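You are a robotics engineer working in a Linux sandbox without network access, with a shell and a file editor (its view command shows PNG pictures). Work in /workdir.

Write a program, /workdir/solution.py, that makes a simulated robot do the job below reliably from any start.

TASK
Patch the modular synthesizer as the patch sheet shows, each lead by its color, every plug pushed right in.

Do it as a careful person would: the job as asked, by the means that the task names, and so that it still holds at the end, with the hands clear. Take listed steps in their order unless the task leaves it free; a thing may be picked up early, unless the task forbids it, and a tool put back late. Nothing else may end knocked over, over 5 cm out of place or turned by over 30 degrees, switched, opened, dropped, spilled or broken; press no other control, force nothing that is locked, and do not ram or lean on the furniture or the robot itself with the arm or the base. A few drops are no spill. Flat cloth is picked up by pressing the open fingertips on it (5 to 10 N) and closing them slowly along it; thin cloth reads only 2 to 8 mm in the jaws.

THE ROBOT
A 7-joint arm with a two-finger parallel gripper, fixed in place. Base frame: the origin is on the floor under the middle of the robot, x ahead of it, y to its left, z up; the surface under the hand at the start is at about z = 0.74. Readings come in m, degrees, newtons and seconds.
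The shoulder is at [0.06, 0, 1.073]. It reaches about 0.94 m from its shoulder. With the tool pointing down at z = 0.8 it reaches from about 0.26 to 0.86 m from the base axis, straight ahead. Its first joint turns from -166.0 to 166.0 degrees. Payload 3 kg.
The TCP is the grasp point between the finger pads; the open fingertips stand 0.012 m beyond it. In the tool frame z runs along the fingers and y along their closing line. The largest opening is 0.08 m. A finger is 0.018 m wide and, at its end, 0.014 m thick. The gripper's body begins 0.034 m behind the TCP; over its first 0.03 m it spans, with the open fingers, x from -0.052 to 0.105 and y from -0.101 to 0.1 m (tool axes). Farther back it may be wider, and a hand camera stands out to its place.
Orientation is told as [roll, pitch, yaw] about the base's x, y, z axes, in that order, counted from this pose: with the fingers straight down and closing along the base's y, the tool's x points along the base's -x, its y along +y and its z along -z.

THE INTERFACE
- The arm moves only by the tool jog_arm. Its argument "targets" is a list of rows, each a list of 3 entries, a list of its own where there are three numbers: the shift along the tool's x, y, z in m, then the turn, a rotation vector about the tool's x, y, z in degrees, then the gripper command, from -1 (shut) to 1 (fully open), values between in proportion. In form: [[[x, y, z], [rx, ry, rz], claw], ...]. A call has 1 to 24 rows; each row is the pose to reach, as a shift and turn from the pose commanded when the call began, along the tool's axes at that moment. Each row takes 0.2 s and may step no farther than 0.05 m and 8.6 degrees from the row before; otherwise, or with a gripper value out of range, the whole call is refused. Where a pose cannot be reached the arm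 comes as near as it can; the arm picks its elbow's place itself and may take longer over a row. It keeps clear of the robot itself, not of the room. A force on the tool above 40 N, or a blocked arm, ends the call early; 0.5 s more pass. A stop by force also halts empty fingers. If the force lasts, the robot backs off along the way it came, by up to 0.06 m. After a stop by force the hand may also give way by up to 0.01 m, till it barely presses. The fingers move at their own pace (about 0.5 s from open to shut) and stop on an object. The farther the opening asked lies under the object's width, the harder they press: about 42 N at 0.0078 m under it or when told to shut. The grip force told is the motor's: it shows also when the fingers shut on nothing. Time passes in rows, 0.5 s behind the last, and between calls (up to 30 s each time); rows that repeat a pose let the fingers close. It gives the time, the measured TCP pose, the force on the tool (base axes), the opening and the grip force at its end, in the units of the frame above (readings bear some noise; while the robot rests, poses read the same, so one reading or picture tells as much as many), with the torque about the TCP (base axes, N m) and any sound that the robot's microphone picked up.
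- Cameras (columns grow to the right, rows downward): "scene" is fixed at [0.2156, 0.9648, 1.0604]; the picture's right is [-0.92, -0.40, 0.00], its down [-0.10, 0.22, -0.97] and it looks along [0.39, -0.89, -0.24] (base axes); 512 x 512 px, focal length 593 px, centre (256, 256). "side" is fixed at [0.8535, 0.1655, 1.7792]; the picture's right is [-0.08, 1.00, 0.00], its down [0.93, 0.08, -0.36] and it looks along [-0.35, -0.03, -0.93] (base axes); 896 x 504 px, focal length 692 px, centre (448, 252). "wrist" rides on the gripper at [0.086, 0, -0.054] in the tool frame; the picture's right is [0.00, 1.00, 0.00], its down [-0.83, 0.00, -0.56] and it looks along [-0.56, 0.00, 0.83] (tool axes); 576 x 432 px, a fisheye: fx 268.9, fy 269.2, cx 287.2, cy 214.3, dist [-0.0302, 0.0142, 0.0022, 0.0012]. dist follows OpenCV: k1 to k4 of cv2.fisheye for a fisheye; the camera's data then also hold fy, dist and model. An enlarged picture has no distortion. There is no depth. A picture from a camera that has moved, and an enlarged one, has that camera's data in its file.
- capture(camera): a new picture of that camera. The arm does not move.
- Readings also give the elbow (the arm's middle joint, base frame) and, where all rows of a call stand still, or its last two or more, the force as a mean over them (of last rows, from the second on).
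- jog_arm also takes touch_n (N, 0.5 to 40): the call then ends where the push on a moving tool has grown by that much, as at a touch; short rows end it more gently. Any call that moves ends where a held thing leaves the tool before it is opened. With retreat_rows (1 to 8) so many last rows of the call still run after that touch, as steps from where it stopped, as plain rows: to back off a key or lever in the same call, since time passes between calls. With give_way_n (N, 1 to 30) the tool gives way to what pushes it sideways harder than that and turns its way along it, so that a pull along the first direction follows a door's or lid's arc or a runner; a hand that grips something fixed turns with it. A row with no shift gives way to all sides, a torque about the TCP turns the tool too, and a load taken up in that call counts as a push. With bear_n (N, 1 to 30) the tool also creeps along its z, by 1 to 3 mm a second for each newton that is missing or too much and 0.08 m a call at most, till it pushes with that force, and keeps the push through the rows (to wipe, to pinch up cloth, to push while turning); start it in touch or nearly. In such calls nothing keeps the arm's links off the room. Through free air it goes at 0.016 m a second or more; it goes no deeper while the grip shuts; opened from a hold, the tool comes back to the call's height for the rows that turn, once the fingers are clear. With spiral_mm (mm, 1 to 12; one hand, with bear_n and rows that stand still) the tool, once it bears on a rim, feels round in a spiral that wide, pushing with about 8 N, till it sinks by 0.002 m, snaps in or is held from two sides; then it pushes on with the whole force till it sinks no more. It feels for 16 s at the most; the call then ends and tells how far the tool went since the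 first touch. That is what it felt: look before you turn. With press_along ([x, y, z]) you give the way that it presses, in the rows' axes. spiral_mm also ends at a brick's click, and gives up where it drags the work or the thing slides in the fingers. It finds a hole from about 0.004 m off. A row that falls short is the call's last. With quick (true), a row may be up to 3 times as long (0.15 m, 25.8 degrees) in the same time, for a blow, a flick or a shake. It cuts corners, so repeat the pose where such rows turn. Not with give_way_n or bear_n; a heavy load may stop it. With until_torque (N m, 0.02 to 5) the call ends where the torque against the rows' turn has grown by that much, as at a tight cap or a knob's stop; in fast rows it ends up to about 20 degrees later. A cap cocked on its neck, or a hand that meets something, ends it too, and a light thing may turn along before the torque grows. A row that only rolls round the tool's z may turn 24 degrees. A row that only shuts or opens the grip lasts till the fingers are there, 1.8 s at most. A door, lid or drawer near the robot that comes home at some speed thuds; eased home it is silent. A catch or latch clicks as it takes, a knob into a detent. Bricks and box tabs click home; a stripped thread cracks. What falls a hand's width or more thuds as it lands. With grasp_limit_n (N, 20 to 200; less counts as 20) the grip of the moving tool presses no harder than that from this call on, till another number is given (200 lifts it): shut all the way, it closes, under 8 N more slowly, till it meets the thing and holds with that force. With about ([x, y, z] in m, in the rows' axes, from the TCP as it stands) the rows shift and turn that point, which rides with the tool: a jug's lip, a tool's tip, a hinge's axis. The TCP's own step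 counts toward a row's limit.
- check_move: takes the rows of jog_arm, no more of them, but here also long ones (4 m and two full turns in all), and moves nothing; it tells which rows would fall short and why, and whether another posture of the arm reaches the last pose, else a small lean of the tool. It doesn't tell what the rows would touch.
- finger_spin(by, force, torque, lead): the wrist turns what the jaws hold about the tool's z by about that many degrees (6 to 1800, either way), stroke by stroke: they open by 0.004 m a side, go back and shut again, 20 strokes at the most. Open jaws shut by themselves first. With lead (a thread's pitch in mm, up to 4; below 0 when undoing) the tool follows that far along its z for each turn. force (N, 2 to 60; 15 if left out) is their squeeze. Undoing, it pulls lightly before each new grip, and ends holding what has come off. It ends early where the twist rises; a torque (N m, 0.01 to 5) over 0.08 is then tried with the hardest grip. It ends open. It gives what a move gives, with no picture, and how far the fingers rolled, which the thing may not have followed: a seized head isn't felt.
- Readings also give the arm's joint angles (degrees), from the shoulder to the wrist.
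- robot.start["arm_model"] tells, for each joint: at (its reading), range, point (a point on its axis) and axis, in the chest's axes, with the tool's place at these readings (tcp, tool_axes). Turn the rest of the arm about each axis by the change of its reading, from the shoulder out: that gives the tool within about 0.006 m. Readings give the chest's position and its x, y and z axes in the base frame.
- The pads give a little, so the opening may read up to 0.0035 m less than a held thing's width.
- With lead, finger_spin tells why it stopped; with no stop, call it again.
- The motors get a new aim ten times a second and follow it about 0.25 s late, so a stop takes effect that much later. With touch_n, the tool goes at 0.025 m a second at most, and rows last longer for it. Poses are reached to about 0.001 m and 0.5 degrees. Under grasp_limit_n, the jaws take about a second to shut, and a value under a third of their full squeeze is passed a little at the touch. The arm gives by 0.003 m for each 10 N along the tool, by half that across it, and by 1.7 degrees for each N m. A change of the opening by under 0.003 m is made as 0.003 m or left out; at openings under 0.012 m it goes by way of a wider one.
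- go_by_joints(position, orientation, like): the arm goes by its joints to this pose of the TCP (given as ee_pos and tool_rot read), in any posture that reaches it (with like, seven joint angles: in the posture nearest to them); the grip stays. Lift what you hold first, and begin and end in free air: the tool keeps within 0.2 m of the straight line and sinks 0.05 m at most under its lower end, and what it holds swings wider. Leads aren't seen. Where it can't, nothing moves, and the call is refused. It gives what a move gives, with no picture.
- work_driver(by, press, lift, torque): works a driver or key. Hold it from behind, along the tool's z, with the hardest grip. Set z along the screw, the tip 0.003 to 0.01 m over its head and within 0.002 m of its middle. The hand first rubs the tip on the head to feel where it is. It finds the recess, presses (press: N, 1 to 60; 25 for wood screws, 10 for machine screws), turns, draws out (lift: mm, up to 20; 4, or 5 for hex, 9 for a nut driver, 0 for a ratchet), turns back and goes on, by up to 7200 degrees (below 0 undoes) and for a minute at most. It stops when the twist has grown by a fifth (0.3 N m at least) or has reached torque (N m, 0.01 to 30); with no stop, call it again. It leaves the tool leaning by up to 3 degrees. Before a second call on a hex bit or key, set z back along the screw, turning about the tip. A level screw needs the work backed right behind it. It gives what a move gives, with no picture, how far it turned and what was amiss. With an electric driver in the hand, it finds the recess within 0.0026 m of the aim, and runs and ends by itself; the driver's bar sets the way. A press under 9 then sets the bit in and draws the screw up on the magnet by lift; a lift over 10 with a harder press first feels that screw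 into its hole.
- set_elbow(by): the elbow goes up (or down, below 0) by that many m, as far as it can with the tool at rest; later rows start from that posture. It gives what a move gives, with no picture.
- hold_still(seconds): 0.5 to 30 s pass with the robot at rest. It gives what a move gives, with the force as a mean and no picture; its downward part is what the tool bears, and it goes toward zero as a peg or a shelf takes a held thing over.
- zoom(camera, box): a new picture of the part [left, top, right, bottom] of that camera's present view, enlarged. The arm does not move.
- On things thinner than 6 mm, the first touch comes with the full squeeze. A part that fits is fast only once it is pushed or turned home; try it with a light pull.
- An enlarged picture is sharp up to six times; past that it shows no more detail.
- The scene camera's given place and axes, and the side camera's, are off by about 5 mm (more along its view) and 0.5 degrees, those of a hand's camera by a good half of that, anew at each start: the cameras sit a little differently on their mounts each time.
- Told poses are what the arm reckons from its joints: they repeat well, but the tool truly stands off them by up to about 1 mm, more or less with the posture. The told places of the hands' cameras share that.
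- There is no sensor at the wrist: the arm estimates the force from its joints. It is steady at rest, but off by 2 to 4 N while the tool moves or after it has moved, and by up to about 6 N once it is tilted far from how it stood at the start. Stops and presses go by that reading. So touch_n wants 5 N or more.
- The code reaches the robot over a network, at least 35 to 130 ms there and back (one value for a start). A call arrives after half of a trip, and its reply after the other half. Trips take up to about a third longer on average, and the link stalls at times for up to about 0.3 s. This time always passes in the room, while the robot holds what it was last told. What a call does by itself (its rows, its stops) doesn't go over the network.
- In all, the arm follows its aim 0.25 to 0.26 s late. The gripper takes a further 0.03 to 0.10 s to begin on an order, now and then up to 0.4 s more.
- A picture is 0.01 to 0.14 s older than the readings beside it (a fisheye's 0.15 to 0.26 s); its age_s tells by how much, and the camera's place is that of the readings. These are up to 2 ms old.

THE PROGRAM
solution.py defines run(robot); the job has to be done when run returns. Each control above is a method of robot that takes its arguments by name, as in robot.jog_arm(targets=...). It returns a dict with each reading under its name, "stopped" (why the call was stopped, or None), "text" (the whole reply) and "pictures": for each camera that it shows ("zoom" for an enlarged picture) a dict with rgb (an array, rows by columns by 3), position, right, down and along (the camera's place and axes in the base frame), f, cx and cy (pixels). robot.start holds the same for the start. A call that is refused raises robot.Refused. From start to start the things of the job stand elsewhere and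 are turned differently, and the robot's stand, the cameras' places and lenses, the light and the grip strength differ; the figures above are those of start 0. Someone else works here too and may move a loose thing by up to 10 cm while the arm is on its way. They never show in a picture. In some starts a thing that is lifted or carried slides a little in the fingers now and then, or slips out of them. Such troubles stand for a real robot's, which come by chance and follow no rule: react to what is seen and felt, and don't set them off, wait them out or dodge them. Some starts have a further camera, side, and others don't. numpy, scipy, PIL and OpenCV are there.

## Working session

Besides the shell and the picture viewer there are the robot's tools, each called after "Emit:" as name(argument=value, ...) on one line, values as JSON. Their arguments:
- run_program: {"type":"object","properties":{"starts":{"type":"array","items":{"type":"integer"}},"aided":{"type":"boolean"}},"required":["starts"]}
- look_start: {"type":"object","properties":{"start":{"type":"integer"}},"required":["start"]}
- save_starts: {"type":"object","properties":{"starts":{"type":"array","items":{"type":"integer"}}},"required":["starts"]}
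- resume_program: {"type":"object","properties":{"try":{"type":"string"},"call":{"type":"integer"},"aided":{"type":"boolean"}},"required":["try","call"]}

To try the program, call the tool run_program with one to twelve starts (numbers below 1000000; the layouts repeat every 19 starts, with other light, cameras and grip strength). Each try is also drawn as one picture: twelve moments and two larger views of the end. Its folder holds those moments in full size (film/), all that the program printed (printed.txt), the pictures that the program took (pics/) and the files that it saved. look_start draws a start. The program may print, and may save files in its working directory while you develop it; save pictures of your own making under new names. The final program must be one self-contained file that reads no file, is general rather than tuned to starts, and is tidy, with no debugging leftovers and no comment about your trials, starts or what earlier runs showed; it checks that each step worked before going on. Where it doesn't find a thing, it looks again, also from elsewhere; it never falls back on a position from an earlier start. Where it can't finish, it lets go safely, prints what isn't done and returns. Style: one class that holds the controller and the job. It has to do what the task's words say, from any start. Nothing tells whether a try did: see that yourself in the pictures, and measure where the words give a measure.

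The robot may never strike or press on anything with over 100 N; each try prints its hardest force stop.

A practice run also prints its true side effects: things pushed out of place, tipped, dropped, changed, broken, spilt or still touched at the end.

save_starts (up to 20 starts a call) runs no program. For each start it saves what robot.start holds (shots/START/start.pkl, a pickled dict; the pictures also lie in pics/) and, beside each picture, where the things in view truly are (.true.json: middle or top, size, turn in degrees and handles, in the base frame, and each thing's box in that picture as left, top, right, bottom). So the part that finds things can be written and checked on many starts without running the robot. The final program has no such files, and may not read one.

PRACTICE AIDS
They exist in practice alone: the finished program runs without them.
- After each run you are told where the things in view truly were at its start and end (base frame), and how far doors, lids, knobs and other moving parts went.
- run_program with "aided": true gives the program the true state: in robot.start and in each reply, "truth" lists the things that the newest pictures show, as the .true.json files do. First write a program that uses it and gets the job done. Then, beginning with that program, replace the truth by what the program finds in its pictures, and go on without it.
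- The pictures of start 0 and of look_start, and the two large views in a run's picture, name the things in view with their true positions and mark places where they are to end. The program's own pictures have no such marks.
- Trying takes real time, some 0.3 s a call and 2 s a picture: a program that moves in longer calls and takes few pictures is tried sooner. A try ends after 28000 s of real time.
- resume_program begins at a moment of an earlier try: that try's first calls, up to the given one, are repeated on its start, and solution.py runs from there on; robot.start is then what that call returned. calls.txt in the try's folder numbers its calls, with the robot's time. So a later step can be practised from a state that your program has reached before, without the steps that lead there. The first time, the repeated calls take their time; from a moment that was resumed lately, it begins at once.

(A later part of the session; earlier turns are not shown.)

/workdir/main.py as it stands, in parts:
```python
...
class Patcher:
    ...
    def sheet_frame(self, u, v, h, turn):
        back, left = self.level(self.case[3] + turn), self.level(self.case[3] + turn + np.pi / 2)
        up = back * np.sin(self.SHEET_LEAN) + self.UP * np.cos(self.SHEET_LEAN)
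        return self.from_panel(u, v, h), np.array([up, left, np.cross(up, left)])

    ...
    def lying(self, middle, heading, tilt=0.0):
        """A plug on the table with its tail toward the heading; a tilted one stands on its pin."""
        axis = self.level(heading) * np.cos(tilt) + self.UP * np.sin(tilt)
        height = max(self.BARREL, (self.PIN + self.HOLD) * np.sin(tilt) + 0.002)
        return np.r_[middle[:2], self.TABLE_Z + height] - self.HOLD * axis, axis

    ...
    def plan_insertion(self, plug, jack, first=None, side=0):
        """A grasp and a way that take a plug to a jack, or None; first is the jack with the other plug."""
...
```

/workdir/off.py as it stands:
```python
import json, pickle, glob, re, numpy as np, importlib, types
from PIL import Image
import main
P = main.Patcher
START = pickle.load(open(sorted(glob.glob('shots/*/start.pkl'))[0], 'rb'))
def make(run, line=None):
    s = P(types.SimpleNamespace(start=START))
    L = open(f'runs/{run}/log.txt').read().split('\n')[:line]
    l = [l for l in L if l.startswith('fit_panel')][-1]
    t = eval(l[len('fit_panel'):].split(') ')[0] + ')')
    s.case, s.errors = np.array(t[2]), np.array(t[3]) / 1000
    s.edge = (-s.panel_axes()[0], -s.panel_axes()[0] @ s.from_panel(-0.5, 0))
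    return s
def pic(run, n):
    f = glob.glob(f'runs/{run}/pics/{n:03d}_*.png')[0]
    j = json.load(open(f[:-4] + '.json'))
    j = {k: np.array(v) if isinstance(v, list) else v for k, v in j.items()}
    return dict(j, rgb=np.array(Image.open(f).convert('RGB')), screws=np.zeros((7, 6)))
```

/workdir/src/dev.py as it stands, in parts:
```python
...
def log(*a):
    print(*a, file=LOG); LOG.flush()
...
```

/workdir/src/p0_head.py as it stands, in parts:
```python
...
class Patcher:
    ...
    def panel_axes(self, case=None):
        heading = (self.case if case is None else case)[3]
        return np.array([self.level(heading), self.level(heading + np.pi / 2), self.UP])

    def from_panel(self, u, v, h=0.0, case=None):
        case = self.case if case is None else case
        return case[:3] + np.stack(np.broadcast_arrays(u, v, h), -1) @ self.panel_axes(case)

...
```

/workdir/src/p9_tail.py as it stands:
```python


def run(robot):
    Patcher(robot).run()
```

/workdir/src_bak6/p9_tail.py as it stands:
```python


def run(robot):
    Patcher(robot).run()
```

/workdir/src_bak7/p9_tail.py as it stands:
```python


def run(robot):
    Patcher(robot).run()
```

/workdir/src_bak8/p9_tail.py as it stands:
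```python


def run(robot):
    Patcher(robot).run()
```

View /workdir/view/m.png

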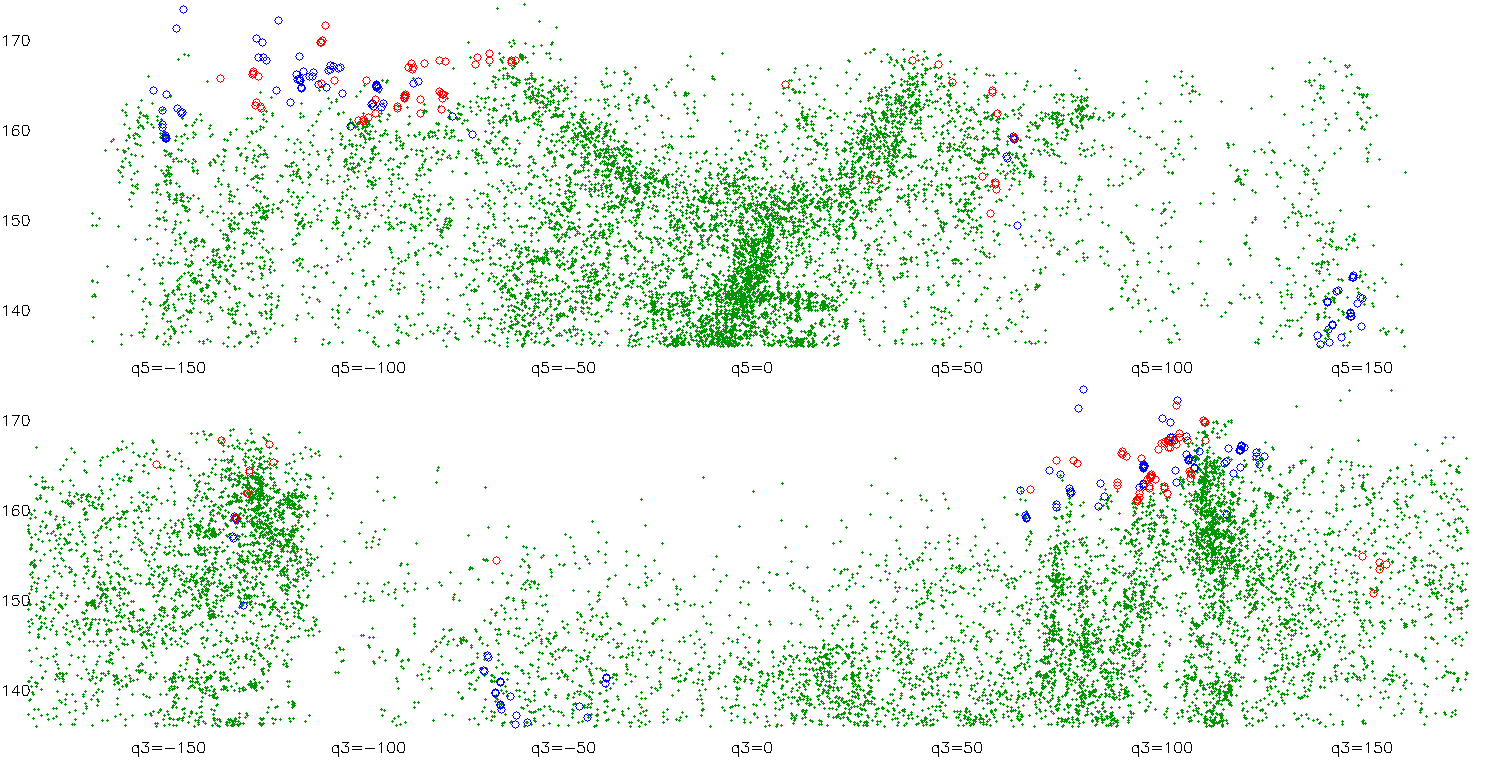

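```bash
cd /workdir; for r in 044_start90 044_start128; do n=$(grep -n "no clear way" runs/$r/log.txt | head -1 | cut -d: -f1); sed -n $((n-12)),$((n+1))p runs/$r/log.txt | cut -c1-260; sed -n "$n,\$p" runs/$r/log.txt | grep -v '^   \[\|plan_ins\|fit_eith' | head -22 | cut -c1-200; echo; done; grep -c "low way" runs/044*/log.txt; grep -c "go_ " runs/044*/log.txt runs/043_start81/log.txt; grep -h "stopped\|STOP" runs/044_start90/log.txt | grep -v "changed by" | cut -c1-220
```

```text
   [250] jog t365.9 p[0.2471, 0.3241, 1.0607] r[-8.0, -0.1, -167.6] F[0.1, -1.8, -0.7] op0.05 q[-47, 78, 120, 149, -59, 87, -86] 
unfold True 
   [251] go_ t367.8 p[0.1412, 0.307, 1.0003] r[28.6, -23.4, -175.0] F[0.2, 0.9, 0.2] op0.05 q[-30, 46, 106, 140, -23, 92, -89] 
   [252] go_ t370.3 p[0.2496, 0.2884, 1.0008] r[36.7, -3.4, 158.9] F[-0.2, 0.2, 0.2] op0.05 q[11, -9, 47, 135, 1, 88, -105] 
   [253] go_ t372.4 p[0.3865, 0.3676, 1.0221] r[-1.6, -1.6, 134.1] F[0.4, -1.3, -0.3] op0.05 q[50, -7, -2, 135, 2, 50, -87] 
   [254] go_ t374.4 p[0.3024, 0.1525, 1.0001] r[44.6, 1.8, 156.4] F[-0.4, 1.1, -2.3] op0.05 q[8, -17, 35, 146, -11, 88, -113] 
   [255] go_ t376.6 p[0.1739, 0.1212, 0.914] r[65.6, -26.0, 161.8] F[-0.2, 1.2, 0.0] op0.05 q[-34, 19, 84, 154, -16, 96, -106] 
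   [256] go_ t378.6 p[0.1488, 0.1317, 1.0004] r[36.4, -25.2, -177.9] F[0.6, 0.3, -0.7] op0.05 q[-71, 54, 129, 162, -22, 104, -98] 
   [257] go_ t380.4 p[0.2102, 0.2772, 0.9997] r[-8.0, -0.1, -167.7] F[1.4, -1.5, 0.0] op0.05 q[-55, 88, 116, 163, -65, 87, -83] 
   [258] go_by_joints REFUSED it found no way there; nothing moved [[0.21, 0.28, 0.82], [-8.01, -0.06, -167.86], [-56.4, 88.92, 76.69, 166.09, -103.79, 77.83, -81.96]]
   [258] jog t381.8 p[0.2466, 0.3246, 1.0597] r[-7.9, -0.1, -167.7] F[0.6, -1.5, -0.8] op0.05 q[-47, 78, 120, 149, -59, 87, -86] 
unfold True 
take TROUBLE there was no clear way for the arm
finish_lead TROUBLE there was no clear way for the arm
take TROUBLE there was no clear way for the arm
finish_lead TROUBLE there was no clear way for the arm
find_plugs ('blue', ['[-147, -57, -41] hd-33 tl0 cr0.00 ']) 
plan_shift ('[-147, -57, -41] hd-33 tl0', '->', '[-146, -98, -31] hd0 tl27', 'high', False) 
plan_shift ('[-147, -57, -41] hd-33 tl0', '->', '[-134, -60, -31] hd0 tl27', 'high', False) 
plan_shift ('[-147, -57, -41] hd-33 tl0', '->', '[-159, -136, -31] hd0 tl27', 'high', False) 
plan_shift ('[-147, -57, -41] hd-33 tl0', '->', '[-159, -119, -41] hd0 tl0', 'high', True) 
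reach_down (True, 0.037) 
take ('blue', [0, 20, 0], '[-145, -56, -41] hd-34 tl0', '') 
finish_lead ========== cpu7
find_plugs ('blue', ['[-158, -114, -40] hd3 tl1 cr0.00 ']) 
reach_down (True, 0.023) 
take ('blue', [0, 31, 3], '[-158, -114, -41] hd3 tl0', '') 
sight_hole ('AMPLIFIER IN', [-0.6, -0.1, -0.5]) 
sight_tip True 
feel_for (True, [0, -58, 25]) 
push False 
plug_in (True, True) 
finish_lead ========== 
put_case_back  
find_plugs ('red', ['[-153, -282, -40] hd11 tl0 cr0.00 ', '[-160, -245, -41] hd11 tl0 cr0.00 ']) 
caught_at None 

   [300] jog t430.0 p[0.3333, 0.2295, 1.0602] r[0.2, -0.3, 60.4] F[-0.2, 0.2, -0.5] op0.0499 q[-68, 70, 123, 148, -52, 89, 25] 
unfold True 
   [301] go_ t430.9 p[0.3339, 0.2293, 1.0803] r[0.2, -0.4, 60.4] F[-0.1, -0.1, -1.0] op0.0499 q[-68, 70, 125, 146, -50, 91, 24] 
   [302] go_ t432.5 p[0.2517, 0.2624, 1.0806] r[9.3, 35.2, 59.3] F[-2.2, -2.6, -3.3] op0.0499 q[-54, 42, 116, 132, -17, 103, 24] 
   [303] go_ t435.1 p[0.3346, 0.2354, 1.0811] r[-14.2, 33.3, 24.3] F[-1.3, -0.8, -3.2] op0.0499 q[-10, -15, 49, 126, 3, 99, 6] 
   [304] go_ t437.2 p[0.4688, 0.2826, 1.0804] r[-0.2, 0.5, 5.2] F[-2.9, 0.5, -1.6] op0.0499 q[34, -9, 1, 127, 0, 62, 29] 
   [305] go_ t439.2 p[0.3569, 0.1083, 1.0803] r[-25.0, 34.3, 15.8] F[-0.7, 0.6, -2.0] op0.0499 q[-9, -21, 37, 136, -9, 97, 0] 
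   [306] go_ t441.4 p[0.2553, 0.1163, 0.9687] r[-3.4, 67.2, 42.7] F[-1.4, -0.3, -3.0] op0.0499 q[-50, 13, 88, 142, -13, 106, 7] 
   [307] go_ t443.6 p[0.2219, 0.1038, 1.0809] r[2.5, 41.2, 55.4] F[-0.8, 0.2, -3.4] op0.0499 q[-88, 52, 137, 150, -20, 115, 18] 
   [308] go_ t445.0 p[0.2832, 0.196, 1.0802] r[0.1, 0.0, 60.3] F[-1.7, -0.1, 0.5] op0.0499 q[-75, 75, 133, 154, -45, 93, 26] 
   [309] go_by_joints REFUSED it found no way there; nothing moved [[0.28, 0.2, 0.82], [0.0, -0.24, 60.34], [-71.18, 77.47, 80.96, 166.07, -95.93, 75.39, 34.2]]
unfold False 
take TROUBLE there was no clear way for the arm
finish_lead TROUBLE there was no clear way for the arm
take TROUBLE there was no clear way for the arm
finish_lead TROUBLE there was no clear way for the arm
find_plugs ('blue', ['[-152, -167, -40] hd16 tl0 cr0.00 ']) 
plan_shift ('[-152, -167, -40] hd16 tl0', '->', '[-146, -98, -31] hd0 tl27', 'high', False) 
plan_shift ('[-152, -167, -40] hd16 tl0', '->', '[-159, -60, -31] hd0 tl27', 'high', False) 
plan_shift ('[-152, -167, -40] hd16 tl0', '->', '[-159, -136, -31] hd0 tl27', 'high', False) 
plan_shift ('[-152, -167, -40] hd16 tl0', '->', '[-159, -94, -41] hd0 tl0', 'high', True) 
reach_down (True, 0.03) 
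take ('blue', [0, 20, 0], '[-152, -166, -41] hd16 tl0', '') 
finish_lead ========== cpu8
find_plugs ('blue', ['[-159, -93, -40] hd-2 tl0 cr0.00 ']) 
reach_down (True, 0.023) 
take ('blue', [0, 32, -2], '[-159, -94, -41] hd-2 tl0', '') 
sight_hole ('AMPLIFIER IN', [-0.0, 0.1, -0.0]) 
sight_tip True 
feel_for (True, [0, -58, 26]) 
push True 
plug_in (np.True_, True) 
finish_lead ========== 
fit_panel (11, [11], [0.2738, 0.42, 0.787, 0.7806], [1.0, -2.6, -1.8, -0.8, -4.5, 8.4, -0.0, -0.2, 0.6, 2.2, -1.0, -1.3, 0.2]) 
fit_panel (11, [11], [0.2738, 0.42, 0.787, 0.7806], [1.0, -2.6, -1.8, -0.8, -4.5, 8.4, -0.0, -0.2, 0.6, 2.2, -1.0, -1.3, 0.2]) 
put_case_back  

runs/044_start100/log.txt:0
runs/044_start109/log.txt:2
runs/044_start119/log.txt:0
runs/044_start128/log.txt:1
runs/044_start81/log.txt:0
runs/044_start90/log.txt:1
runs/044_start100/log.txt:558
runs/044_start109/log.txt:651
runs/044_start119/log.txt:307
runs/044_start128/log.txt:375
runs/044_start81/log.txt:301
runs/044_start90/log.txt:370
runs/043_start81/log.txt:361
   [639] jog t939.0 p[0.3095, 0.3798, 0.8289] r[0.0, -8.6, 46.1] F[-1.1, -4.9, 11.1] op0.0058 q[8, 18, 41, 147, -50, 16, 48] stopped in row 2: the force on the tool passed its limit at 
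   [644] jog t945.9 p[0.3091, 0.3787, 0.828] r[0.2, -9.5, 46.2] F[1.0, -2.6, 5.5] op0.0058 q[9, 18, 39, 148, -52, 14, 50] stopped in row 2: the force on the tool passed its limit at 
```

```bash
cd /workdir; sed -n '/\[628\]/,/\[650\]/p' runs/044_start90/log.txt | grep -v "capture\|zoom" | cut -c1-250; cat > t50.py <<'E'
import re, glob, numpy as np, types, main, sys
from multiprocessing import Pool
from off import START
P = main.Patcher
base = P.arm_room
def fold(s, q): return np.radians(170 - 9.5 * np.exp(-((np.degrees(q[:, 4]) + 105) / 50) ** 2)) - q[:, 3]
PATCH = [("SEQUENCER PITCH", "OSCILLATOR PITCH"), ("SEQUENCER GATE", "ENVELOPE GATE"), ("OSCILLATOR RAMP", "FILTER IN"), ("FILTER OUT", "AMPLIFIER IN"), ("ENVELOPE OUT", "AMPLIFIER LEVEL")]
def job(a):
    lay, case = a
    out = []
    for mode in (0, 1):
        P.arm_room = base if not mode else lambda s, q: np.minimum(base(s, q), 0.08 + 3 * fold(s, q))
        s = P(types.SimpleNamespace(start=START)); s.case = np.array(case)
        s.edge = (-s.panel_axes()[0], -s.panel_axes()[0] @ s.from_panel(-0.21, 0))
        s.sheet = s.sheet_frame(0.26, 0, 0.13, 0)
        txt = ''
        for pair in PATCH:
            for jack, other in (pair, pair[::-1]):
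                for plug, first in ((s.lying(s.from_panel(-0.11, 0.33), case[3]), None), (s.lying(s.from_panel(-0.11, -0.33), case[3]), None), (s.lying(s.from_panel(-0.145, s.JACKS[other][1]), case[3], 0.47), other)):
                    w = s.plan_insertion(plug, jack, first, side=1)
                    txt += '-' if not w else 'x' if fold(s, np.array([w[1], *w[3]])).min() < 0 else '.'
                txt += ' '
        out.append(txt)
    return lay, case, out
cases = {}
for run in sorted(glob.glob('runs/04*_start*')):
    n = int(run.split('start')[1]); l = [l for l in open(run + '/log.txt') if l.startswith('find_case')]
    if l: cases.setdefault(n % 19, eval(l[0][9:].split(']')[0] + ']'))
near = sorted(cases.items(), key=lambda kv: np.hypot(kv[1][0] - 0.06, kv[1][1]))[:8]
with Pool(4) as p:
    for lay, case, out in p.imap(job, near): print(lay, case, round(np.hypot(case[0] - .06, case[1]), 3)); print('  ', out[0]); print('  ', out[1], flush=True)
E
nproc; OMP_NUM_THREADS=1 timeout 560 python3 t50.py
```

```text
   [628] jog t925.6 p[0.3095, 0.3795, 0.8318] r[0.0, -9.2, 46.2] F[-0.7, -3.6, 24.5] op0.0043 q[8, 18, 41, 148, -50, 15, 48] 
   [629] jog t927.2 p[0.3099, 0.3791, 0.8295] r[0.1, -9.2, 46.1] F[-0.4, -2.4, 26.2] op0.0054 q[8, 18, 40, 148, -51, 15, 49] 
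   [630] jog t928.8 p[0.31, 0.3791, 0.8278] r[0.1, -9.3, 46.1] F[1.3, -1.6, 25.9] op0.0058 q[8, 18, 40, 147, -52, 14, 50] 
   [631] jog t930.5 p[0.3098, 0.3792, 0.8273] r[0.0, -9.4, 46.2] F[0.9, -2.3, 30.5] op0.0058 q[9, 18, 40, 147, -52, 14, 50] 
   [632] jog t931.5 p[0.3096, 0.3789, 0.8273] r[0.1, -9.4, 46.2] F[1.8, -1.2, 30.1] op0.0058 q[9, 18, 39, 147, -52, 14, 50] 
   [633] jog t932.5 p[0.309, 0.3784, 0.8273] r[0.1, -9.5, 46.1] F[3.6, 0.4, 29.5] op0.0058 q[9, 18, 39, 148, -52, 14, 50] 
   [634] jog t933.5 p[0.3082, 0.3772, 0.8271] r[0.1, -9.5, 46.1] F[3.8, 0.3, 29.4] op0.0058 q[9, 18, 39, 148, -53, 14, 51] 
   [635] jog t934.4 p[0.3074, 0.3768, 0.827] r[0.1, -9.6, 46.1] F[4.3, 1.5, 29.3] op0.0061 q[9, 18, 39, 148, -53, 14, 51] 
   [636] jog t935.4 p[0.3073, 0.3767, 0.8269] r[0.1, -9.7, 46.0] F[7.0, 4.7, 27.6] op0.0058 q[9, 18, 39, 148, -53, 14, 51] 
   [637] jog t937.0 p[0.3094, 0.3786, 0.8271] r[0.1, -9.0, 46.1] F[-0.7, -4.2, 33.2] op0.0061 q[9, 18, 40, 147, -51, 15, 50] 
   [638] jog t938.0 p[0.3099, 0.3789, 0.827] r[0.1, -8.8, 46.1] F[-4.0, -6.6, 34.8] op0.0061 q[8, 18, 40, 147, -51, 15, 49] 
   [639] jog t939.0 p[0.3095, 0.3798, 0.8289] r[0.0, -8.6, 46.1] F[-1.1, -4.9, 11.1] op0.0058 q[8, 18, 41, 147, -50, 16, 48] stopped in row 2: the force on the tool passed its limit at 
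rock True 
   [640] jog t941.4 p[0.3096, 0.3795, 0.8274] r[0.0, -8.9, 46.1] F[-1.4, -5.9, 24.6] op0.0058 q[9, 18, 40, 147, -51, 15, 49] 
   [641] jog t943.0 p[0.3096, 0.3794, 0.8274] r[0.0, -9.1, 46.2] F[-0.5, -5.2, 31.4] op0.0058 q[9, 18, 40, 147, -51, 15, 50] 
   [642] jog t944.0 p[0.3095, 0.3792, 0.8273] r[0.0, -9.3, 46.2] F[2.2, -2.6, 29.9] op0.0058 q[9, 18, 39, 147, -52, 14, 50] 
   [643] jog t944.9 p[0.3095, 0.3788, 0.8269] r[0.1, -9.4, 46.2] F[2.7, -0.9, 28.1] op0.0058 q[9, 18, 39, 147, -52, 14, 50] 
   [644] jog t945.9 p[0.3091, 0.3787, 0.828] r[0.2, -9.5, 46.2] F[1.0, -2.6, 5.5] op0.0058 q[9, 18, 39, 148, -52, 14, 50] stopped in row 2: the force on the tool passed its limit at 
rock True 
   [645] jog t948.3 p[0.3094, 0.379, 0.8271] r[0.1, -9.7, 46.1] F[-0.8, -4.7, 22.3] op0.0058 q[10, 18, 38, 147, -53, 14, 51] 
   [646] jog t950.0 p[0.3093, 0.3786, 0.8256] r[0.2, -9.9, 46.2] F[-0.7, -3.5, 26.0] op0.0058 q[10, 18, 38, 147, -54, 13, 52] 
   [647] jog t951.6 p[0.3092, 0.3786, 0.8256] r[0.2, -10.0, 46.2] F[-1.0, -4.5, 32.1] op0.0058 q[11, 18, 37, 147, -54, 13, 52] 
   [648] jog t952.6 p[0.3086, 0.3784, 0.8253] r[0.1, -10.2, 46.2] F[1.0, -3.1, 30.4] op0.0058 q[11, 18, 37, 148, -54, 13, 52] 
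   [649] jog t953.6 p[0.3084, 0.3781, 0.8252] r[0.2, -10.2, 46.1] F[2.2, 0.2, 29.6] op0.0058 q[11, 18, 37, 148, -55, 13, 52] 
   [650] jog t954.6 p[0.3083, 0.378, 0.8252] r[0.3, -10.4, 46.1] F[5.2, 3.3, 28.0] op0.0058 q[11, 18, 37, 148, -55, 12, 53] 
2
14 [0.2732, 0.4185, 0.787, 0.7833] 0.47
   ... ... ... ... ..x ... .xx xx. xxx xxx 
   ... ... ... ... ... ... ... ... --- --. 
5 [0.2808, 0.421, 0.787, 1.0014] 0.475
   ... ... ..x ... ... ... ... ... xx. ..x 
   ... ... ... ... ... ... ... ... ... ... 
1 [0.541, 0.0145, 0.787, -0.1319] 0.481
   ... ... ... ... ... ... ... ... ... xxx 
   ... ... ... ... ... ... ... ... ... ... 
16 [0.4009, 0.3605, 0.787, 0.435] 0.496
   ... ... ... ... ... ... ... ... ..x xxx 
   ... ... ... ... ... ... ... ... ..- ... 
4 [0.5398, 0.1879, 0.787, -0.3005] 0.515
   ... ... ... ... ... ... ... ... ..x xxx 
   ... ... ... ... ... ... ... ... ... -.. 
13 [0.3445, 0.43, 0.787, 0.8833] 0.516
   ... ... ... ... ... ... ... ... ... ... 
   ... ... ... ... ... ... ... ... ... ... 
3 [0.4108, 0.3842, 0.787, 0.9558] 0.52
   ... ... ... ... ... ... ... ... ... ... 
   ... ... ... ... ... ... ... ... ... ... 
6 [0.4038, 0.4051, 0.787, 0.8898] 0.531
   ... ... ... ... ... ... ... ... ... ... 
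   ... ... ... ... ... ... ... ... ... ... 
```

```bash
cd /workdir; ls; ls src; cat mk.sh; wc -l src/*.py; cp -r src src_bak9
```

```text
__pycache__
ba.py
ba0.pkl
base.py
e1.py
e10.py
e11.py
e12.py
e13.py
e14.py
e15.py
e16.py
e17.py
e18.py
e19.py
e2.py
e20.py
e21.py
e22.py
e23.py
e3.py
e4.py
e5.py
e6.py
e7.py
e8.py
e9.py
ed.py
findpic.py
fnd.py
held.pkl
held_fit.pkl
holes.pkl
kin.py
kin_body.py
lay.py
lg.sh
lg2.sh
lk.py
main.py
mk.sh
mkres.py
montage.py
off.py
pf.sh
pics
ref.pkl
runs
shots
solution.py
src
src_bak1
src_bak2
src_bak3
src_bak4
src_bak5
src_bak6
src_bak7
src_bak8
start0
synths.pkl
t1.py
t10.py
t11.py
t12.py
t13.py
t14.py
t15.py
t16.py
t17.py
t18.out
t18.py
t19.py
t19b.py
t2.py
t20.py
t21.py
t22.py
t23.py
t24.py
t25.py
t26.py
t27.py
t28.py
t29.py
t3.py
t30.py
t31.py
t32.py
t33.py
t34.py
t35.py
t36.py
t37.py
t38.py
t39.py
t4.py
t40.py
t41.py
t42.py
t43.py
t44.py
t45.py
t46.py
t47.py
t48.py
t49.py
t5.py
t50.py
t6.py
t7.py
t8.py
t9.py
view
wp.py
dev.py
p0_head.py
p1_arm.py
p2_cam.py
p3_synth.py
p4_plug.py
p5_hand.py
p6_insert.py
p7_job.py
p9_tail.py
x0.py
x1.py
x2.py
x3.py
x4.py
x5.py
x6.py
x7.py
x8.py
x9.py
#!/bin/bash
# mk.sh            -> clean solution;  mk.sh x.py -> solution with dev harness and x.py
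cd /workdir/src
cat p[0-8]_*.py | sed -e :a -e '/^\n*$/{$d;N;ba' -e '}' > ../main.py; cat p9_tail.py >> ../main.py
if [ $# -gt 0 ]; then cat ../main.py dev.py "$@" > ../solution.py; else cp ../main.py ../solution.py; fi
python3 -m py_compile ../solution.py
    90 src/dev.py
   191 src/p0_head.py
   208 src/p1_arm.py
    90 src/p2_cam.py
   247 src/p3_synth.py
   257 src/p4_plug.py
   248 src/p5_hand.py
   212 src/p6_insert.py
   219 src/p7_job.py
     4 src/p9_tail.py
     1 src/x0.py
    14 src/x1.py
    11 src/x2.py
    31 src/x3.py
    14 src/x4.py
    12 src/x5.py
    33 src/x6.py
    25 src/x7.py
    19 src/x8.py
     8 src/x9.py
  1934 total
```

```bash
cd /workdir; cat src/p0_head.py src/p1_arm.py
```

```text
"""Patches a modular synthesizer as its patch sheet shows.

Lengths are in metres and angles in radians. The panel frame has its origin in the middle of the
front panel, u toward the back of the case, v to its left and h up. A plug's pose is the middle
of its barrel's front face and the unit axis from there to the tail.
"""
import collections
import contextlib
import itertools

import cv2
import numpy as np
from scipy import ndimage
from scipy.optimize import least_squares, minimize
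from scipy.sparse.csgraph import dijkstra
from scipy.spatial.distance import cdist
from scipy.spatial.transform import Rotation


class Patcher:
    """The controller and the job."""

    UP = np.array([0.0, 0.0, 1.0])
    TOOL_DOWN = np.diag([-1.0, 1.0, -1.0])
    TABLE_Z = 0.74

    CASE_HALF = np.array([0.074, 0.205])
    CASE_HEIGHT = 0.047
    FRONT_FOOT = (-0.05, 0.17)
    CHEEK = 0.1975
    MODULE_WIDTH = 0.076
    JACKS = {
        "SEQUENCER PITCH": (0.0, 0.171), "SEQUENCER CLOCK": (-0.04, 0.171),
        "SEQUENCER GATE": (-0.04, 0.133), "OSCILLATOR PITCH": (0.0, 0.095),
        "OSCILLATOR RAMP": (0.0, 0.057), "OSCILLATOR PULSE": (-0.04, 0.057),
        "ENVELOPE GATE": (-0.04, 0.019), "ENVELOPE OUT": (-0.04, -0.019),
        "FILTER IN": (0.0, -0.057), "FILTER CUTOFF": (-0.04, -0.057),
        "FILTER OUT": (0.0, -0.095), "AMPLIFIER IN": (0.0, -0.133),
        "AMPLIFIER LEVEL": (-0.04, -0.133), "AMPLIFIER OUT": (-0.04, -0.171),
    }

    HUES = {"red": 2, "yellow": 46, "green": 129, "blue": 224, "purple": 269}

    DIAGRAM_SCALE = 1.05
    DIAGRAM_HEIGHT = 0.13
    SHEET_LEAN = np.radians(30)
    SHEET_BOX = ((-0.2, -0.215, -0.1), (0.105, 0.215, 0.0))

    # A plug's outline as (distance behind the barrel's front face, radius).
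    PROFILE = np.array([(s, 6.0) for s in (1.5, 3, 4.5, 6, 10, 14, 18, 21, 23)]
                       + [(25, 5.55), (26, 5.1), (27, 4.65), (29.5, 3.43), (31.5, 3.21), (33.5, 2.99),
                          (35.5, 2.77)]) / 1000
    BARREL = 0.006
    PIN = 0.014
    TAIL = 0.037
    LEAD = 0.41     # a lead's length without its pins
    HOLD = 0.017    # how far behind the front face the pads take the barrel
    OVER = 0.065    # how high over a grasp the hand takes its last look
    HANG = 0.345    # how high a plug has to be held for the rest of its lead to hang free
    LEANING = 0.47  # the tilt of a plug that stands on its pin, held up by the arch of its cable
    GAP = 0.023     # the opening with which the fingers pass a plug
    LOOP = 0.08     # how high over the panel a patched lead rises when it lies back
    ARCH = 0.14     # and when it stands up

    # Points on the hull of the hand and wrist, without the fingers, in the tool frame.
    HAND = np.array(
        [(x, y, z) for x, z in ((-0.02, -0.034), (0.0, -0.034), (0.02, -0.034), (-0.024, -0.06), (0.024, -0.06),
                                (-0.03, -0.09), (0.03, -0.09)) for y in np.linspace(-0.1, 0.1, 26)]
        + [(x, y, z) for x, z in ((-0.052, -0.043), (-0.052, -0.066), (-0.052, -0.09), (0.05, -0.065),
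                                  (0.074, -0.062), (0.098, -0.046), (0.111, -0.066))
           for y in (-0.017, 0.0, 0.017)]
        + [(r * np.cos(a), r * np.sin(a), z) for r, z in ((0.044, -0.107), (0.055, -0.15), (0.06, -0.21))
           for a in np.arange(8) * np.pi / 4])
    MAST = np.array([-0.16, 0.17])

    class Trouble(Exception):
        """A step that did not work."""

    class Snag(Trouble):
        """A lead that is held fast."""

    def __init__(self, robot):
        self.robot = robot
        self.state = robot.start
        self.opening = robot.start["opening"]
        self.lens = dict(robot.start["pictures"]["wrist"], screws=np.zeros((7, 6)))
        self.errors = np.zeros(13)  # of the wrist camera's place and axes, in its own axes, and of the joint angles
        self.calibrated = False
        self.white = np.ones(3)     # the colour of grey things in the wrist camera
        self.case = None            # x, y, z and heading of the panel frame
        self.sheet = None           # origin and axes of the diagram on the sheet
        self.edge = None            # outward normal and offset of the table's front edge
        self.seated = {}            # jack name -> colour of the plug in it
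        self.firm = set()           # the jacks whose plugs have snapped in or borne the hardest push
        self.sure = set()           # the jacks whose plugs have also been seen to be right in
        self.case_home = None       # the panel frame before the steps that may have moved the case
        self.case_left = np.zeros(4)    # how far from that place the case was left
        self.last_seen = {}         # colour -> where its loose plugs lay
        self.overview = None        # the last wide picture of loose plugs
        self.pulls = collections.Counter()      # colour -> tries to get its lead from under the case
        self.shifts = collections.Counter()     # colour -> how often its second plug was laid anew
        self.snags = collections.Counter()      # colour -> how often its lead did not come along
        self.barred = collections.deque(maxlen=4)   # postures that the arm could not get to
        self.snaps = 0              # how many snaps have been heard
        self.trail = []             # the poses and postures through which the held plug has come

        model = robot.start["arm_model"]
        chest = np.array(robot.start["chest axes"]).T
        origin = np.array(robot.start["chest position"])
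        self.joint_zero = np.radians(model["at"])
        self.joint_range = np.radians(model["range"])
        self.joint_points = np.array(model["point"]) @ chest.T + origin
        self.joint_axes = self.unit(np.array(model["axis"]) @ chest.T)
        self.tool_zero = (chest @ model["tcp"] + origin, chest @ np.array(model["tool_axes"]).T)
        self.random = np.random.default_rng(0)
        self.seeds = self.random.uniform(*self.joint_range.T, (200, 7))
        self.seeds[:, 1:3] = self.seeds[:, 1:3] * 0.5 + (0.5, 0)

    # ------------------------------------------------------------------ geometry

    @staticmethod
    def unit(vectors):
        return vectors / np.maximum(np.linalg.norm(vectors, axis=-1, keepdims=True), 1e-12)

    @staticmethod
    def level(heading):
        """The level unit vector with that heading."""
        return np.array([np.cos(heading), np.sin(heading), 0.0])

    @classmethod
    def attitude(cls, heading, pitch=0.0, roll=0.0):
        """Tool axes; a positive pitch leans the wrist toward the heading, away from the camera."""
        return Rotation.from_euler("xyz", [roll, pitch, heading]).as_matrix() @ cls.TOOL_DOWN

    @staticmethod
    def between(first, last, step, turn):
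        """Evenly spaced poses after the first one, up to the last."""
        shift = last[0] - first[0]
        spin = Rotation.from_matrix(first[1].T @ last[1]).as_rotvec()
        count = int(np.ceil(max(np.linalg.norm(shift) / step, np.linalg.norm(spin) / turn, 1e-6)))
        return [(first[0] + shift * k / count, first[1] @ Rotation.from_rotvec(spin * k / count).as_matrix())
                for k in range(1, count + 1)]

    def panel_axes(self, case=None):
        heading = (self.case if case is None else case)[3]
        return np.array([self.level(heading), self.level(heading + np.pi / 2), self.UP])

    def from_panel(self, u, v, h=0.0, case=None):
        case = self.case if case is None else case
        return case[:3] + np.stack(np.broadcast_arrays(u, v, h), -1) @ self.panel_axes(case)

    def to_panel(self, points):
        return (points - self.case[:3]) @ self.panel_axes().T

    @staticmethod
    def box_distance(points, low, high):
        outside = np.maximum(np.subtract(low, points), np.subtract(points, high))
        return np.linalg.norm(np.maximum(outside, 0), axis=-1) + np.minimum(outside.max(-1), 0)

    def case_distance(self, points):
        """Level distance of points from the case."""
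        return self.box_distance(self.to_panel(points)[..., :2], -self.CASE_HALF, self.CASE_HALF)

    def clearance(self, points, loops=0.0):
        """Distance of points from the case, its knobs, the seated plugs and the sheet.

        With loops, the room that the patched leads take up counts too, up to that height.
        """
        if self.case is None:
            return points[..., 2] - (self.TABLE_Z + 0.2)
        local = self.to_panel(points)
        boxes = [((*-self.CASE_HALF, -1), (*self.CASE_HALF, 0.003)), ((0.025, -0.19, -1), (0.045, 0.19, 0.014))]
        for u, v in map(self.JACKS.get, self.seated):
            boxes.append(((u, v - 0.01, -1), (0.15, v + 0.01, loops)) if loops else
                         ((u - 0.005, v - 0.005, -1), (u + 0.005, v + 0.005, 0.04)))
        gaps = [self.box_distance(local, *box) for box in boxes]
        if self.sheet is None:
            gaps.append(self.box_distance(local, (0.15, -0.4, -1), (1, 0.4, 0.25)))
        else:
            gaps.append(self.box_distance((points - self.sheet[0]) @ self.sheet[1].T, *self.SHEET_BOX))
        return np.min(gaps, axis=0)

    def hand_clearance(self, position, axes, loops=0.0):
        """Least distance of the hand from the things; the fingertips alone may be at a top."""
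        fingers = [(x, side * (self.GAP / 2 + width), z) for x in (-0.009, 0.009) for side in (-1, 1)
                   for width, z in ((0.0, 0.012), (0.014, 0.012), (0.019, -0.015))]
        points = np.asarray(position)[..., None, :] + np.r_[self.HAND, fingers] @ np.swapaxes(axes, -1, -2)
        points[..., len(self.HAND):, 2] += 0.005
        over_table = points[..., 2].min(-1) - self.TABLE_Z
        return np.minimum(self.clearance(points, loops).min(-1), over_table)

    # ------------------------------------------------------------------ arm postures

    def forward(self, joints):
        """Tool position and axes, and each joint's point and axis, for rows of joint angles."""
        turn = np.tile(np.eye(3), (len(joints), 1, 1))
        shift = np.zeros((len(joints), 3))
        points, axes = [], []
        for point, axis, angle in zip(self.joint_points, self.joint_axes, (joints - self.joint_zero).T):
            points.append(turn @ point + shift)
            axes.append(turn @ axis)
            skew = np.cross(np.eye(3), axis)
            angle = angle[:, None, None]
            turn = turn @ (np.eye(3) + np.sin(angle) * skew + (1 - np.cos(angle)) * (skew @ skew))
            shift = points[-1] - turn @ point
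        return turn @ self.tool_zero[0] + shift, turn @ self.tool_zero[1], np.stack(points, 1), np.stack(axes, 1)

    def tool_pose(self, joints):
        position, axes, _, _ = self.forward(joints[None])
        return position[0], axes[0]

    def screws(self, joints):
        """For each joint, the turn and the shift that it gives the tool per radian."""
        _, _, points, axes = self.forward(joints[None])
        return np.c_[axes[0], np.cross(points[0], axes[0])]

    @staticmethod
    def corrected(position, axes, screw):
        """A pose after a small turn and shift."""
        turn = Rotation.from_rotvec(screw[:3]).as_matrix()
        return turn @ position + screw[3:], turn @ axes

    def joint_room(self, joints):
        return np.minimum(joints - self.joint_range[:, 0], self.joint_range[:, 1] - joints)

    def inverse(self, joints, pose, rounds):
        """Postures near the given ones that reach a pose, and how far each is from its limits."""
        for _ in range(rounds):
            position, axes, points, lines = self.forward(joints)
            spin = Rotation.from_matrix(pose[1] @ axes.transpose(0, 2, 1)).as_rotvec()
            error = np.c_[pose[0] - position, 0.3 * spin]
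            if np.abs(error).max() < 1e-4:
                break
            jacobian = np.concatenate([np.cross(lines, position[:, None] - points), 0.3 * lines], 2)
            weighted = jacobian * np.clip(self.joint_room(joints) / 0.6, 0.05, 1)[..., None]
            gram = jacobian.transpose(0, 2, 1) @ weighted + 5e-5 * np.eye(6)
            step = (weighted @ np.linalg.solve(gram, error[..., None]))[..., 0]
            step /= np.maximum(1, np.abs(step).max(1, keepdims=True) / 0.5)
            joints = np.clip(joints + step, *self.joint_range.T)
        reached = np.linalg.norm(error, axis=1) < 0.002
        return joints, np.where(reached, np.minimum(self.joint_room(joints).min(1), self.arm_room(joints)), -1)

    def arm_room(self, joints):
        """How well the arm keeps off its own mast and column and off the table; 0 is too near."""
        position, _, points, _ = self.forward(joints)
        shoulder, elbow, wrist, flange = (points[:, k] for k in (0, 3, 4, 6))
        links = np.stack([(shoulder + elbow) / 2, elbow, 0.7 * elbow + 0.3 * wrist, 0.3 * elbow + 0.7 * wrist], 1)
        hand = np.stack([wrist, flange, position], 1)
        mast = np.linalg.norm(np.concatenate([links, hand], 1)[..., :2] - self.MAST, axis=2).min(1)
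        column = np.linalg.norm(hand[..., :2] - shoulder[:, None, :2], axis=2).min(1)
        return 6 * np.min([mast - 0.12, column - 0.15, elbow[:, 2] - 0.97, wrist[:, 2] - self.TABLE_Z - 0.11], 0)

    def plan(self, poses, from_here=False):
        """Joint angles for a run of poses, and their least room; None where the arm cannot do it."""
        joints = self.joints[None] if from_here else np.r_[[self.joints], self.seeds]
        course, room, last = [], np.inf, self.pose if from_here else None
        for pose in poses:
            for part in self.between(last, pose, 0.06, 0.3) if last else [pose]:
                joints, free = self.inverse(joints, part, 8 if last else 30)
                room = np.minimum(room, free)
                keep = room > 0.03
                for barred in self.barred:
                    keep &= np.abs(joints - barred).max(1) > 0.3
                if not keep.any():
                    return None, 0.0
                joints, room, course = joints[keep], room[keep], [rows[keep] for rows in course]
            course.append(joints)
            last = pose
        twist = np.maximum(np.abs(course)[..., 2].max(0) - 1.2, 0)
        change = np.linalg.norm(course[0] - self.joints, axis=1)
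        best = np.argmax(np.minimum(room, 0.35) - 0.04 * change - 0.4 * twist)
        return [rows[best] for rows in course], room[best]

    # ------------------------------------------------------------------ moving

    @property
    def joints(self):
        return np.radians(self.state["joint angles"])

    @property
    def pose(self):
        turn = Rotation.from_euler("xyz", self.state["tool_rot"], degrees=True).as_matrix()
        return self.corrected(self.state["ee_pos"], turn @ self.TOOL_DOWN, self.errors[6:] @ self.screws(self.joints))

    def follow(self, poses, **options):
        """Moves through poses that lie near one another; tells whether the move ran to its end."""
        position, axes = self.pose
        claw = float(np.clip(self.opening / 0.04 - 1, -1, 1))
        rows = [[((p - position) @ axes).tolist(), Rotation.from_matrix(axes.T @ r).as_rotvec(True).tolist(), claw]
                for p, r in poses]
        self.state = self.robot.jog_arm(targets=rows, **options)
        self.snaps += "snap" in self.state["text"]
        return not self.state["stopped"]

    def jog(self, position=None, axes=None, step=0.03, rest=0, **options):
        """Moves in a straight line; tells whether the move ran to its end."""
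        here = self.pose
        goal = (here[0] if position is None else position, here[1] if axes is None else axes)
        poses = self.between(here, goal, step, 0.13) + [goal] * rest
        if not self.follow(poses[:24], **options):
            return False
        return len(poses) <= 24 or self.jog(*goal, step=step, rest=min(rest, 2), **options)

    def set_opening(self, opening):
        self.opening = opening
        self.jog(rest=2)

    def swing(self, pose, joints):
        """One move by joints."""
        position, axes = self.corrected(*pose, -self.errors[6:] @ self.screws(joints))
        angles = Rotation.from_matrix(axes @ self.TOOL_DOWN).as_euler("xyz", degrees=True)
        self.state = self.robot.go_by_joints(position=position.tolist(), orientation=angles.tolist(),
                                             like=np.degrees(joints).tolist())
        if self.state["stopped"] or np.linalg.norm(self.pose[0] - pose[0]) > 0.01:
            raise self.Trouble(f"a move fell short: {self.state['stopped']}")

    def way_is_clear(self, postures, loops):
        """Whether moves by joints through these postures keep off the things and the robot."""
        way = np.concatenate([np.linspace(a, b, 2 + int(15 * np.abs(b - a).max()))
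                              for a, b in zip(postures, postures[1:])])
        position, axes, points, _ = self.forward(way)
        from_ends = np.linalg.norm(position[:, None, :2] - position[[0, -1], :2], axis=2)

        def keeps(room, enough, growth):
            """Less than enough room will do only near an end of the way that has as little."""
            at_ends = np.minimum(0.7 * room[[0, -1]], room[[0, -1]] - 0.01)
            return np.all(room > np.minimum((at_ends + growth * from_ends).min(1), enough))

        return bool(keeps(self.arm_room(way) + 0.1, 0, 0) and keeps(position[:, 2] - self.TABLE_Z, 0.1, 0.3)
                    and points[:, 4:, 2].max() < 1.42 and self.clearance(points[:, 4:]).min() > 0.06
                    and keeps(self.hand_clearance(position, axes, loops), 0.05, 0.3))

    def raised(self, joints, height):
        """The posture that has the tool above its place, at that height over the table if it can."""
        position, axes = self.tool_pose(joints)
        if position[2] > self.TABLE_Z + height - 0.01:
            return joints
        return self.inverse(joints[None], (np.r_[position[:2], self.TABLE_Z + height], axes), 15)[0][0]

    def ways_to(self, joints, plain):
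        """Runs of postures from the present one to another: plain ones if wanted, then random detours."""
        bearing = np.arctan2(*(self.pose[0] + self.tool_pose(joints)[0])[1::-1])
        home = np.array([bearing, -0.1, 0, 2.3, 0, 0.95, (self.joints[6] + joints[6]) / 2])
        limits = (self.joint_range + (0.15, -0.15)).T
        detours = [[np.clip(home + self.random.normal(0, spread, 7), *limits)] for spread in np.linspace(0, 0.7, 30)]
        for via, parts, height in itertools.product([[]] * plain + detours, (1, 3), (0.0, 0.18, 0.26, 0.34)):
            corners = [self.joints, *via, joints]
            stops = [stop for pair in zip(corners, corners[1:]) for stop in np.linspace(*pair, parts + 1)[:-1]]
            yield [self.joints, *(self.raised(stop, height) for stop in stops + [joints]), joints]

    def travel(self, pose, joints):
        """Takes the empty hand to a pose and posture, over the things that are in the way."""
        for plain in (True, False, False):
            stops = next((way for loops in (self.ARCH, self.LOOP) for way in self.ways_to(joints, plain)
                          if self.way_is_clear(way, loops)), None)
            if stops:
                with contextlib.suppress(self.robot.Refused):
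                    for first, last in zip(stops, stops[1:]):
                        parts = int(np.ceil(np.abs(last - first).max() / 1.3 - 0.01))
                        for part in np.linspace(first, last, parts + 1)[1:]:
                            self.swing(pose if np.allclose(part, joints) else self.tool_pose(part), part)
                    return
            if not self.unfold() and not stops:
                break
        self.barred.append(joints)
        raise self.Trouble("there was no clear way for the arm")

    def unfold(self):
        """Takes the hand up and away from the robot if the arm is cramped; tells whether it did."""
        position, axes = self.pose
        goal = position + 0.06 * (self.UP + self.unit(position * (1, 1, 0)))
        cramped = self.joint_room(self.joints)[3] < 0.25 or self.arm_room(self.joints[None])[0] < 0.03
        return bool(cramped and self.hand_clearance(goal, axes) > 0.01 and self.jog(goal))

    def glide(self, pose, joints):
        """One short move by joints or, where that is refused, in a straight line."""
        try:
            self.swing(pose, joints)
        except self.robot.Refused:
            if not self.jog(*pose) or np.linalg.norm(self.pose[0] - pose[0]) > 0.01:
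                raise self.Trouble("the arm could not follow the way") from None

    def carry(self, poses, course, most=None):
        """Takes the held plug through planned poses; if the pull may grow by so much at most, it goes slowly."""
        unloaded = np.array(self.state["wrist_force"])
        for pose, joints in zip(poses, course):
            self.trail.append((self.pose, self.joints))
            if most:
                self.jog(*pose, touch_n=most + 5)
                pull = np.linalg.norm(self.state["wrist_force"] - unloaded)
                if "force" in (self.state["stopped"] or "") or pull > most:
                    raise self.Snag("the lead did not come along")
            if np.linalg.norm(self.pose[0] - pose[0]) > 0.005 or np.abs(self.joints - joints).max() > 0.1:
                self.glide(pose, joints)
            if self.state["opening"] < 0.001:
                raise self.Trouble("the lead slipped out of the fingers")
            if np.linalg.norm(self.state["wrist_force"]) > 18:
                raise self.Snag("the lead caught on something")
```

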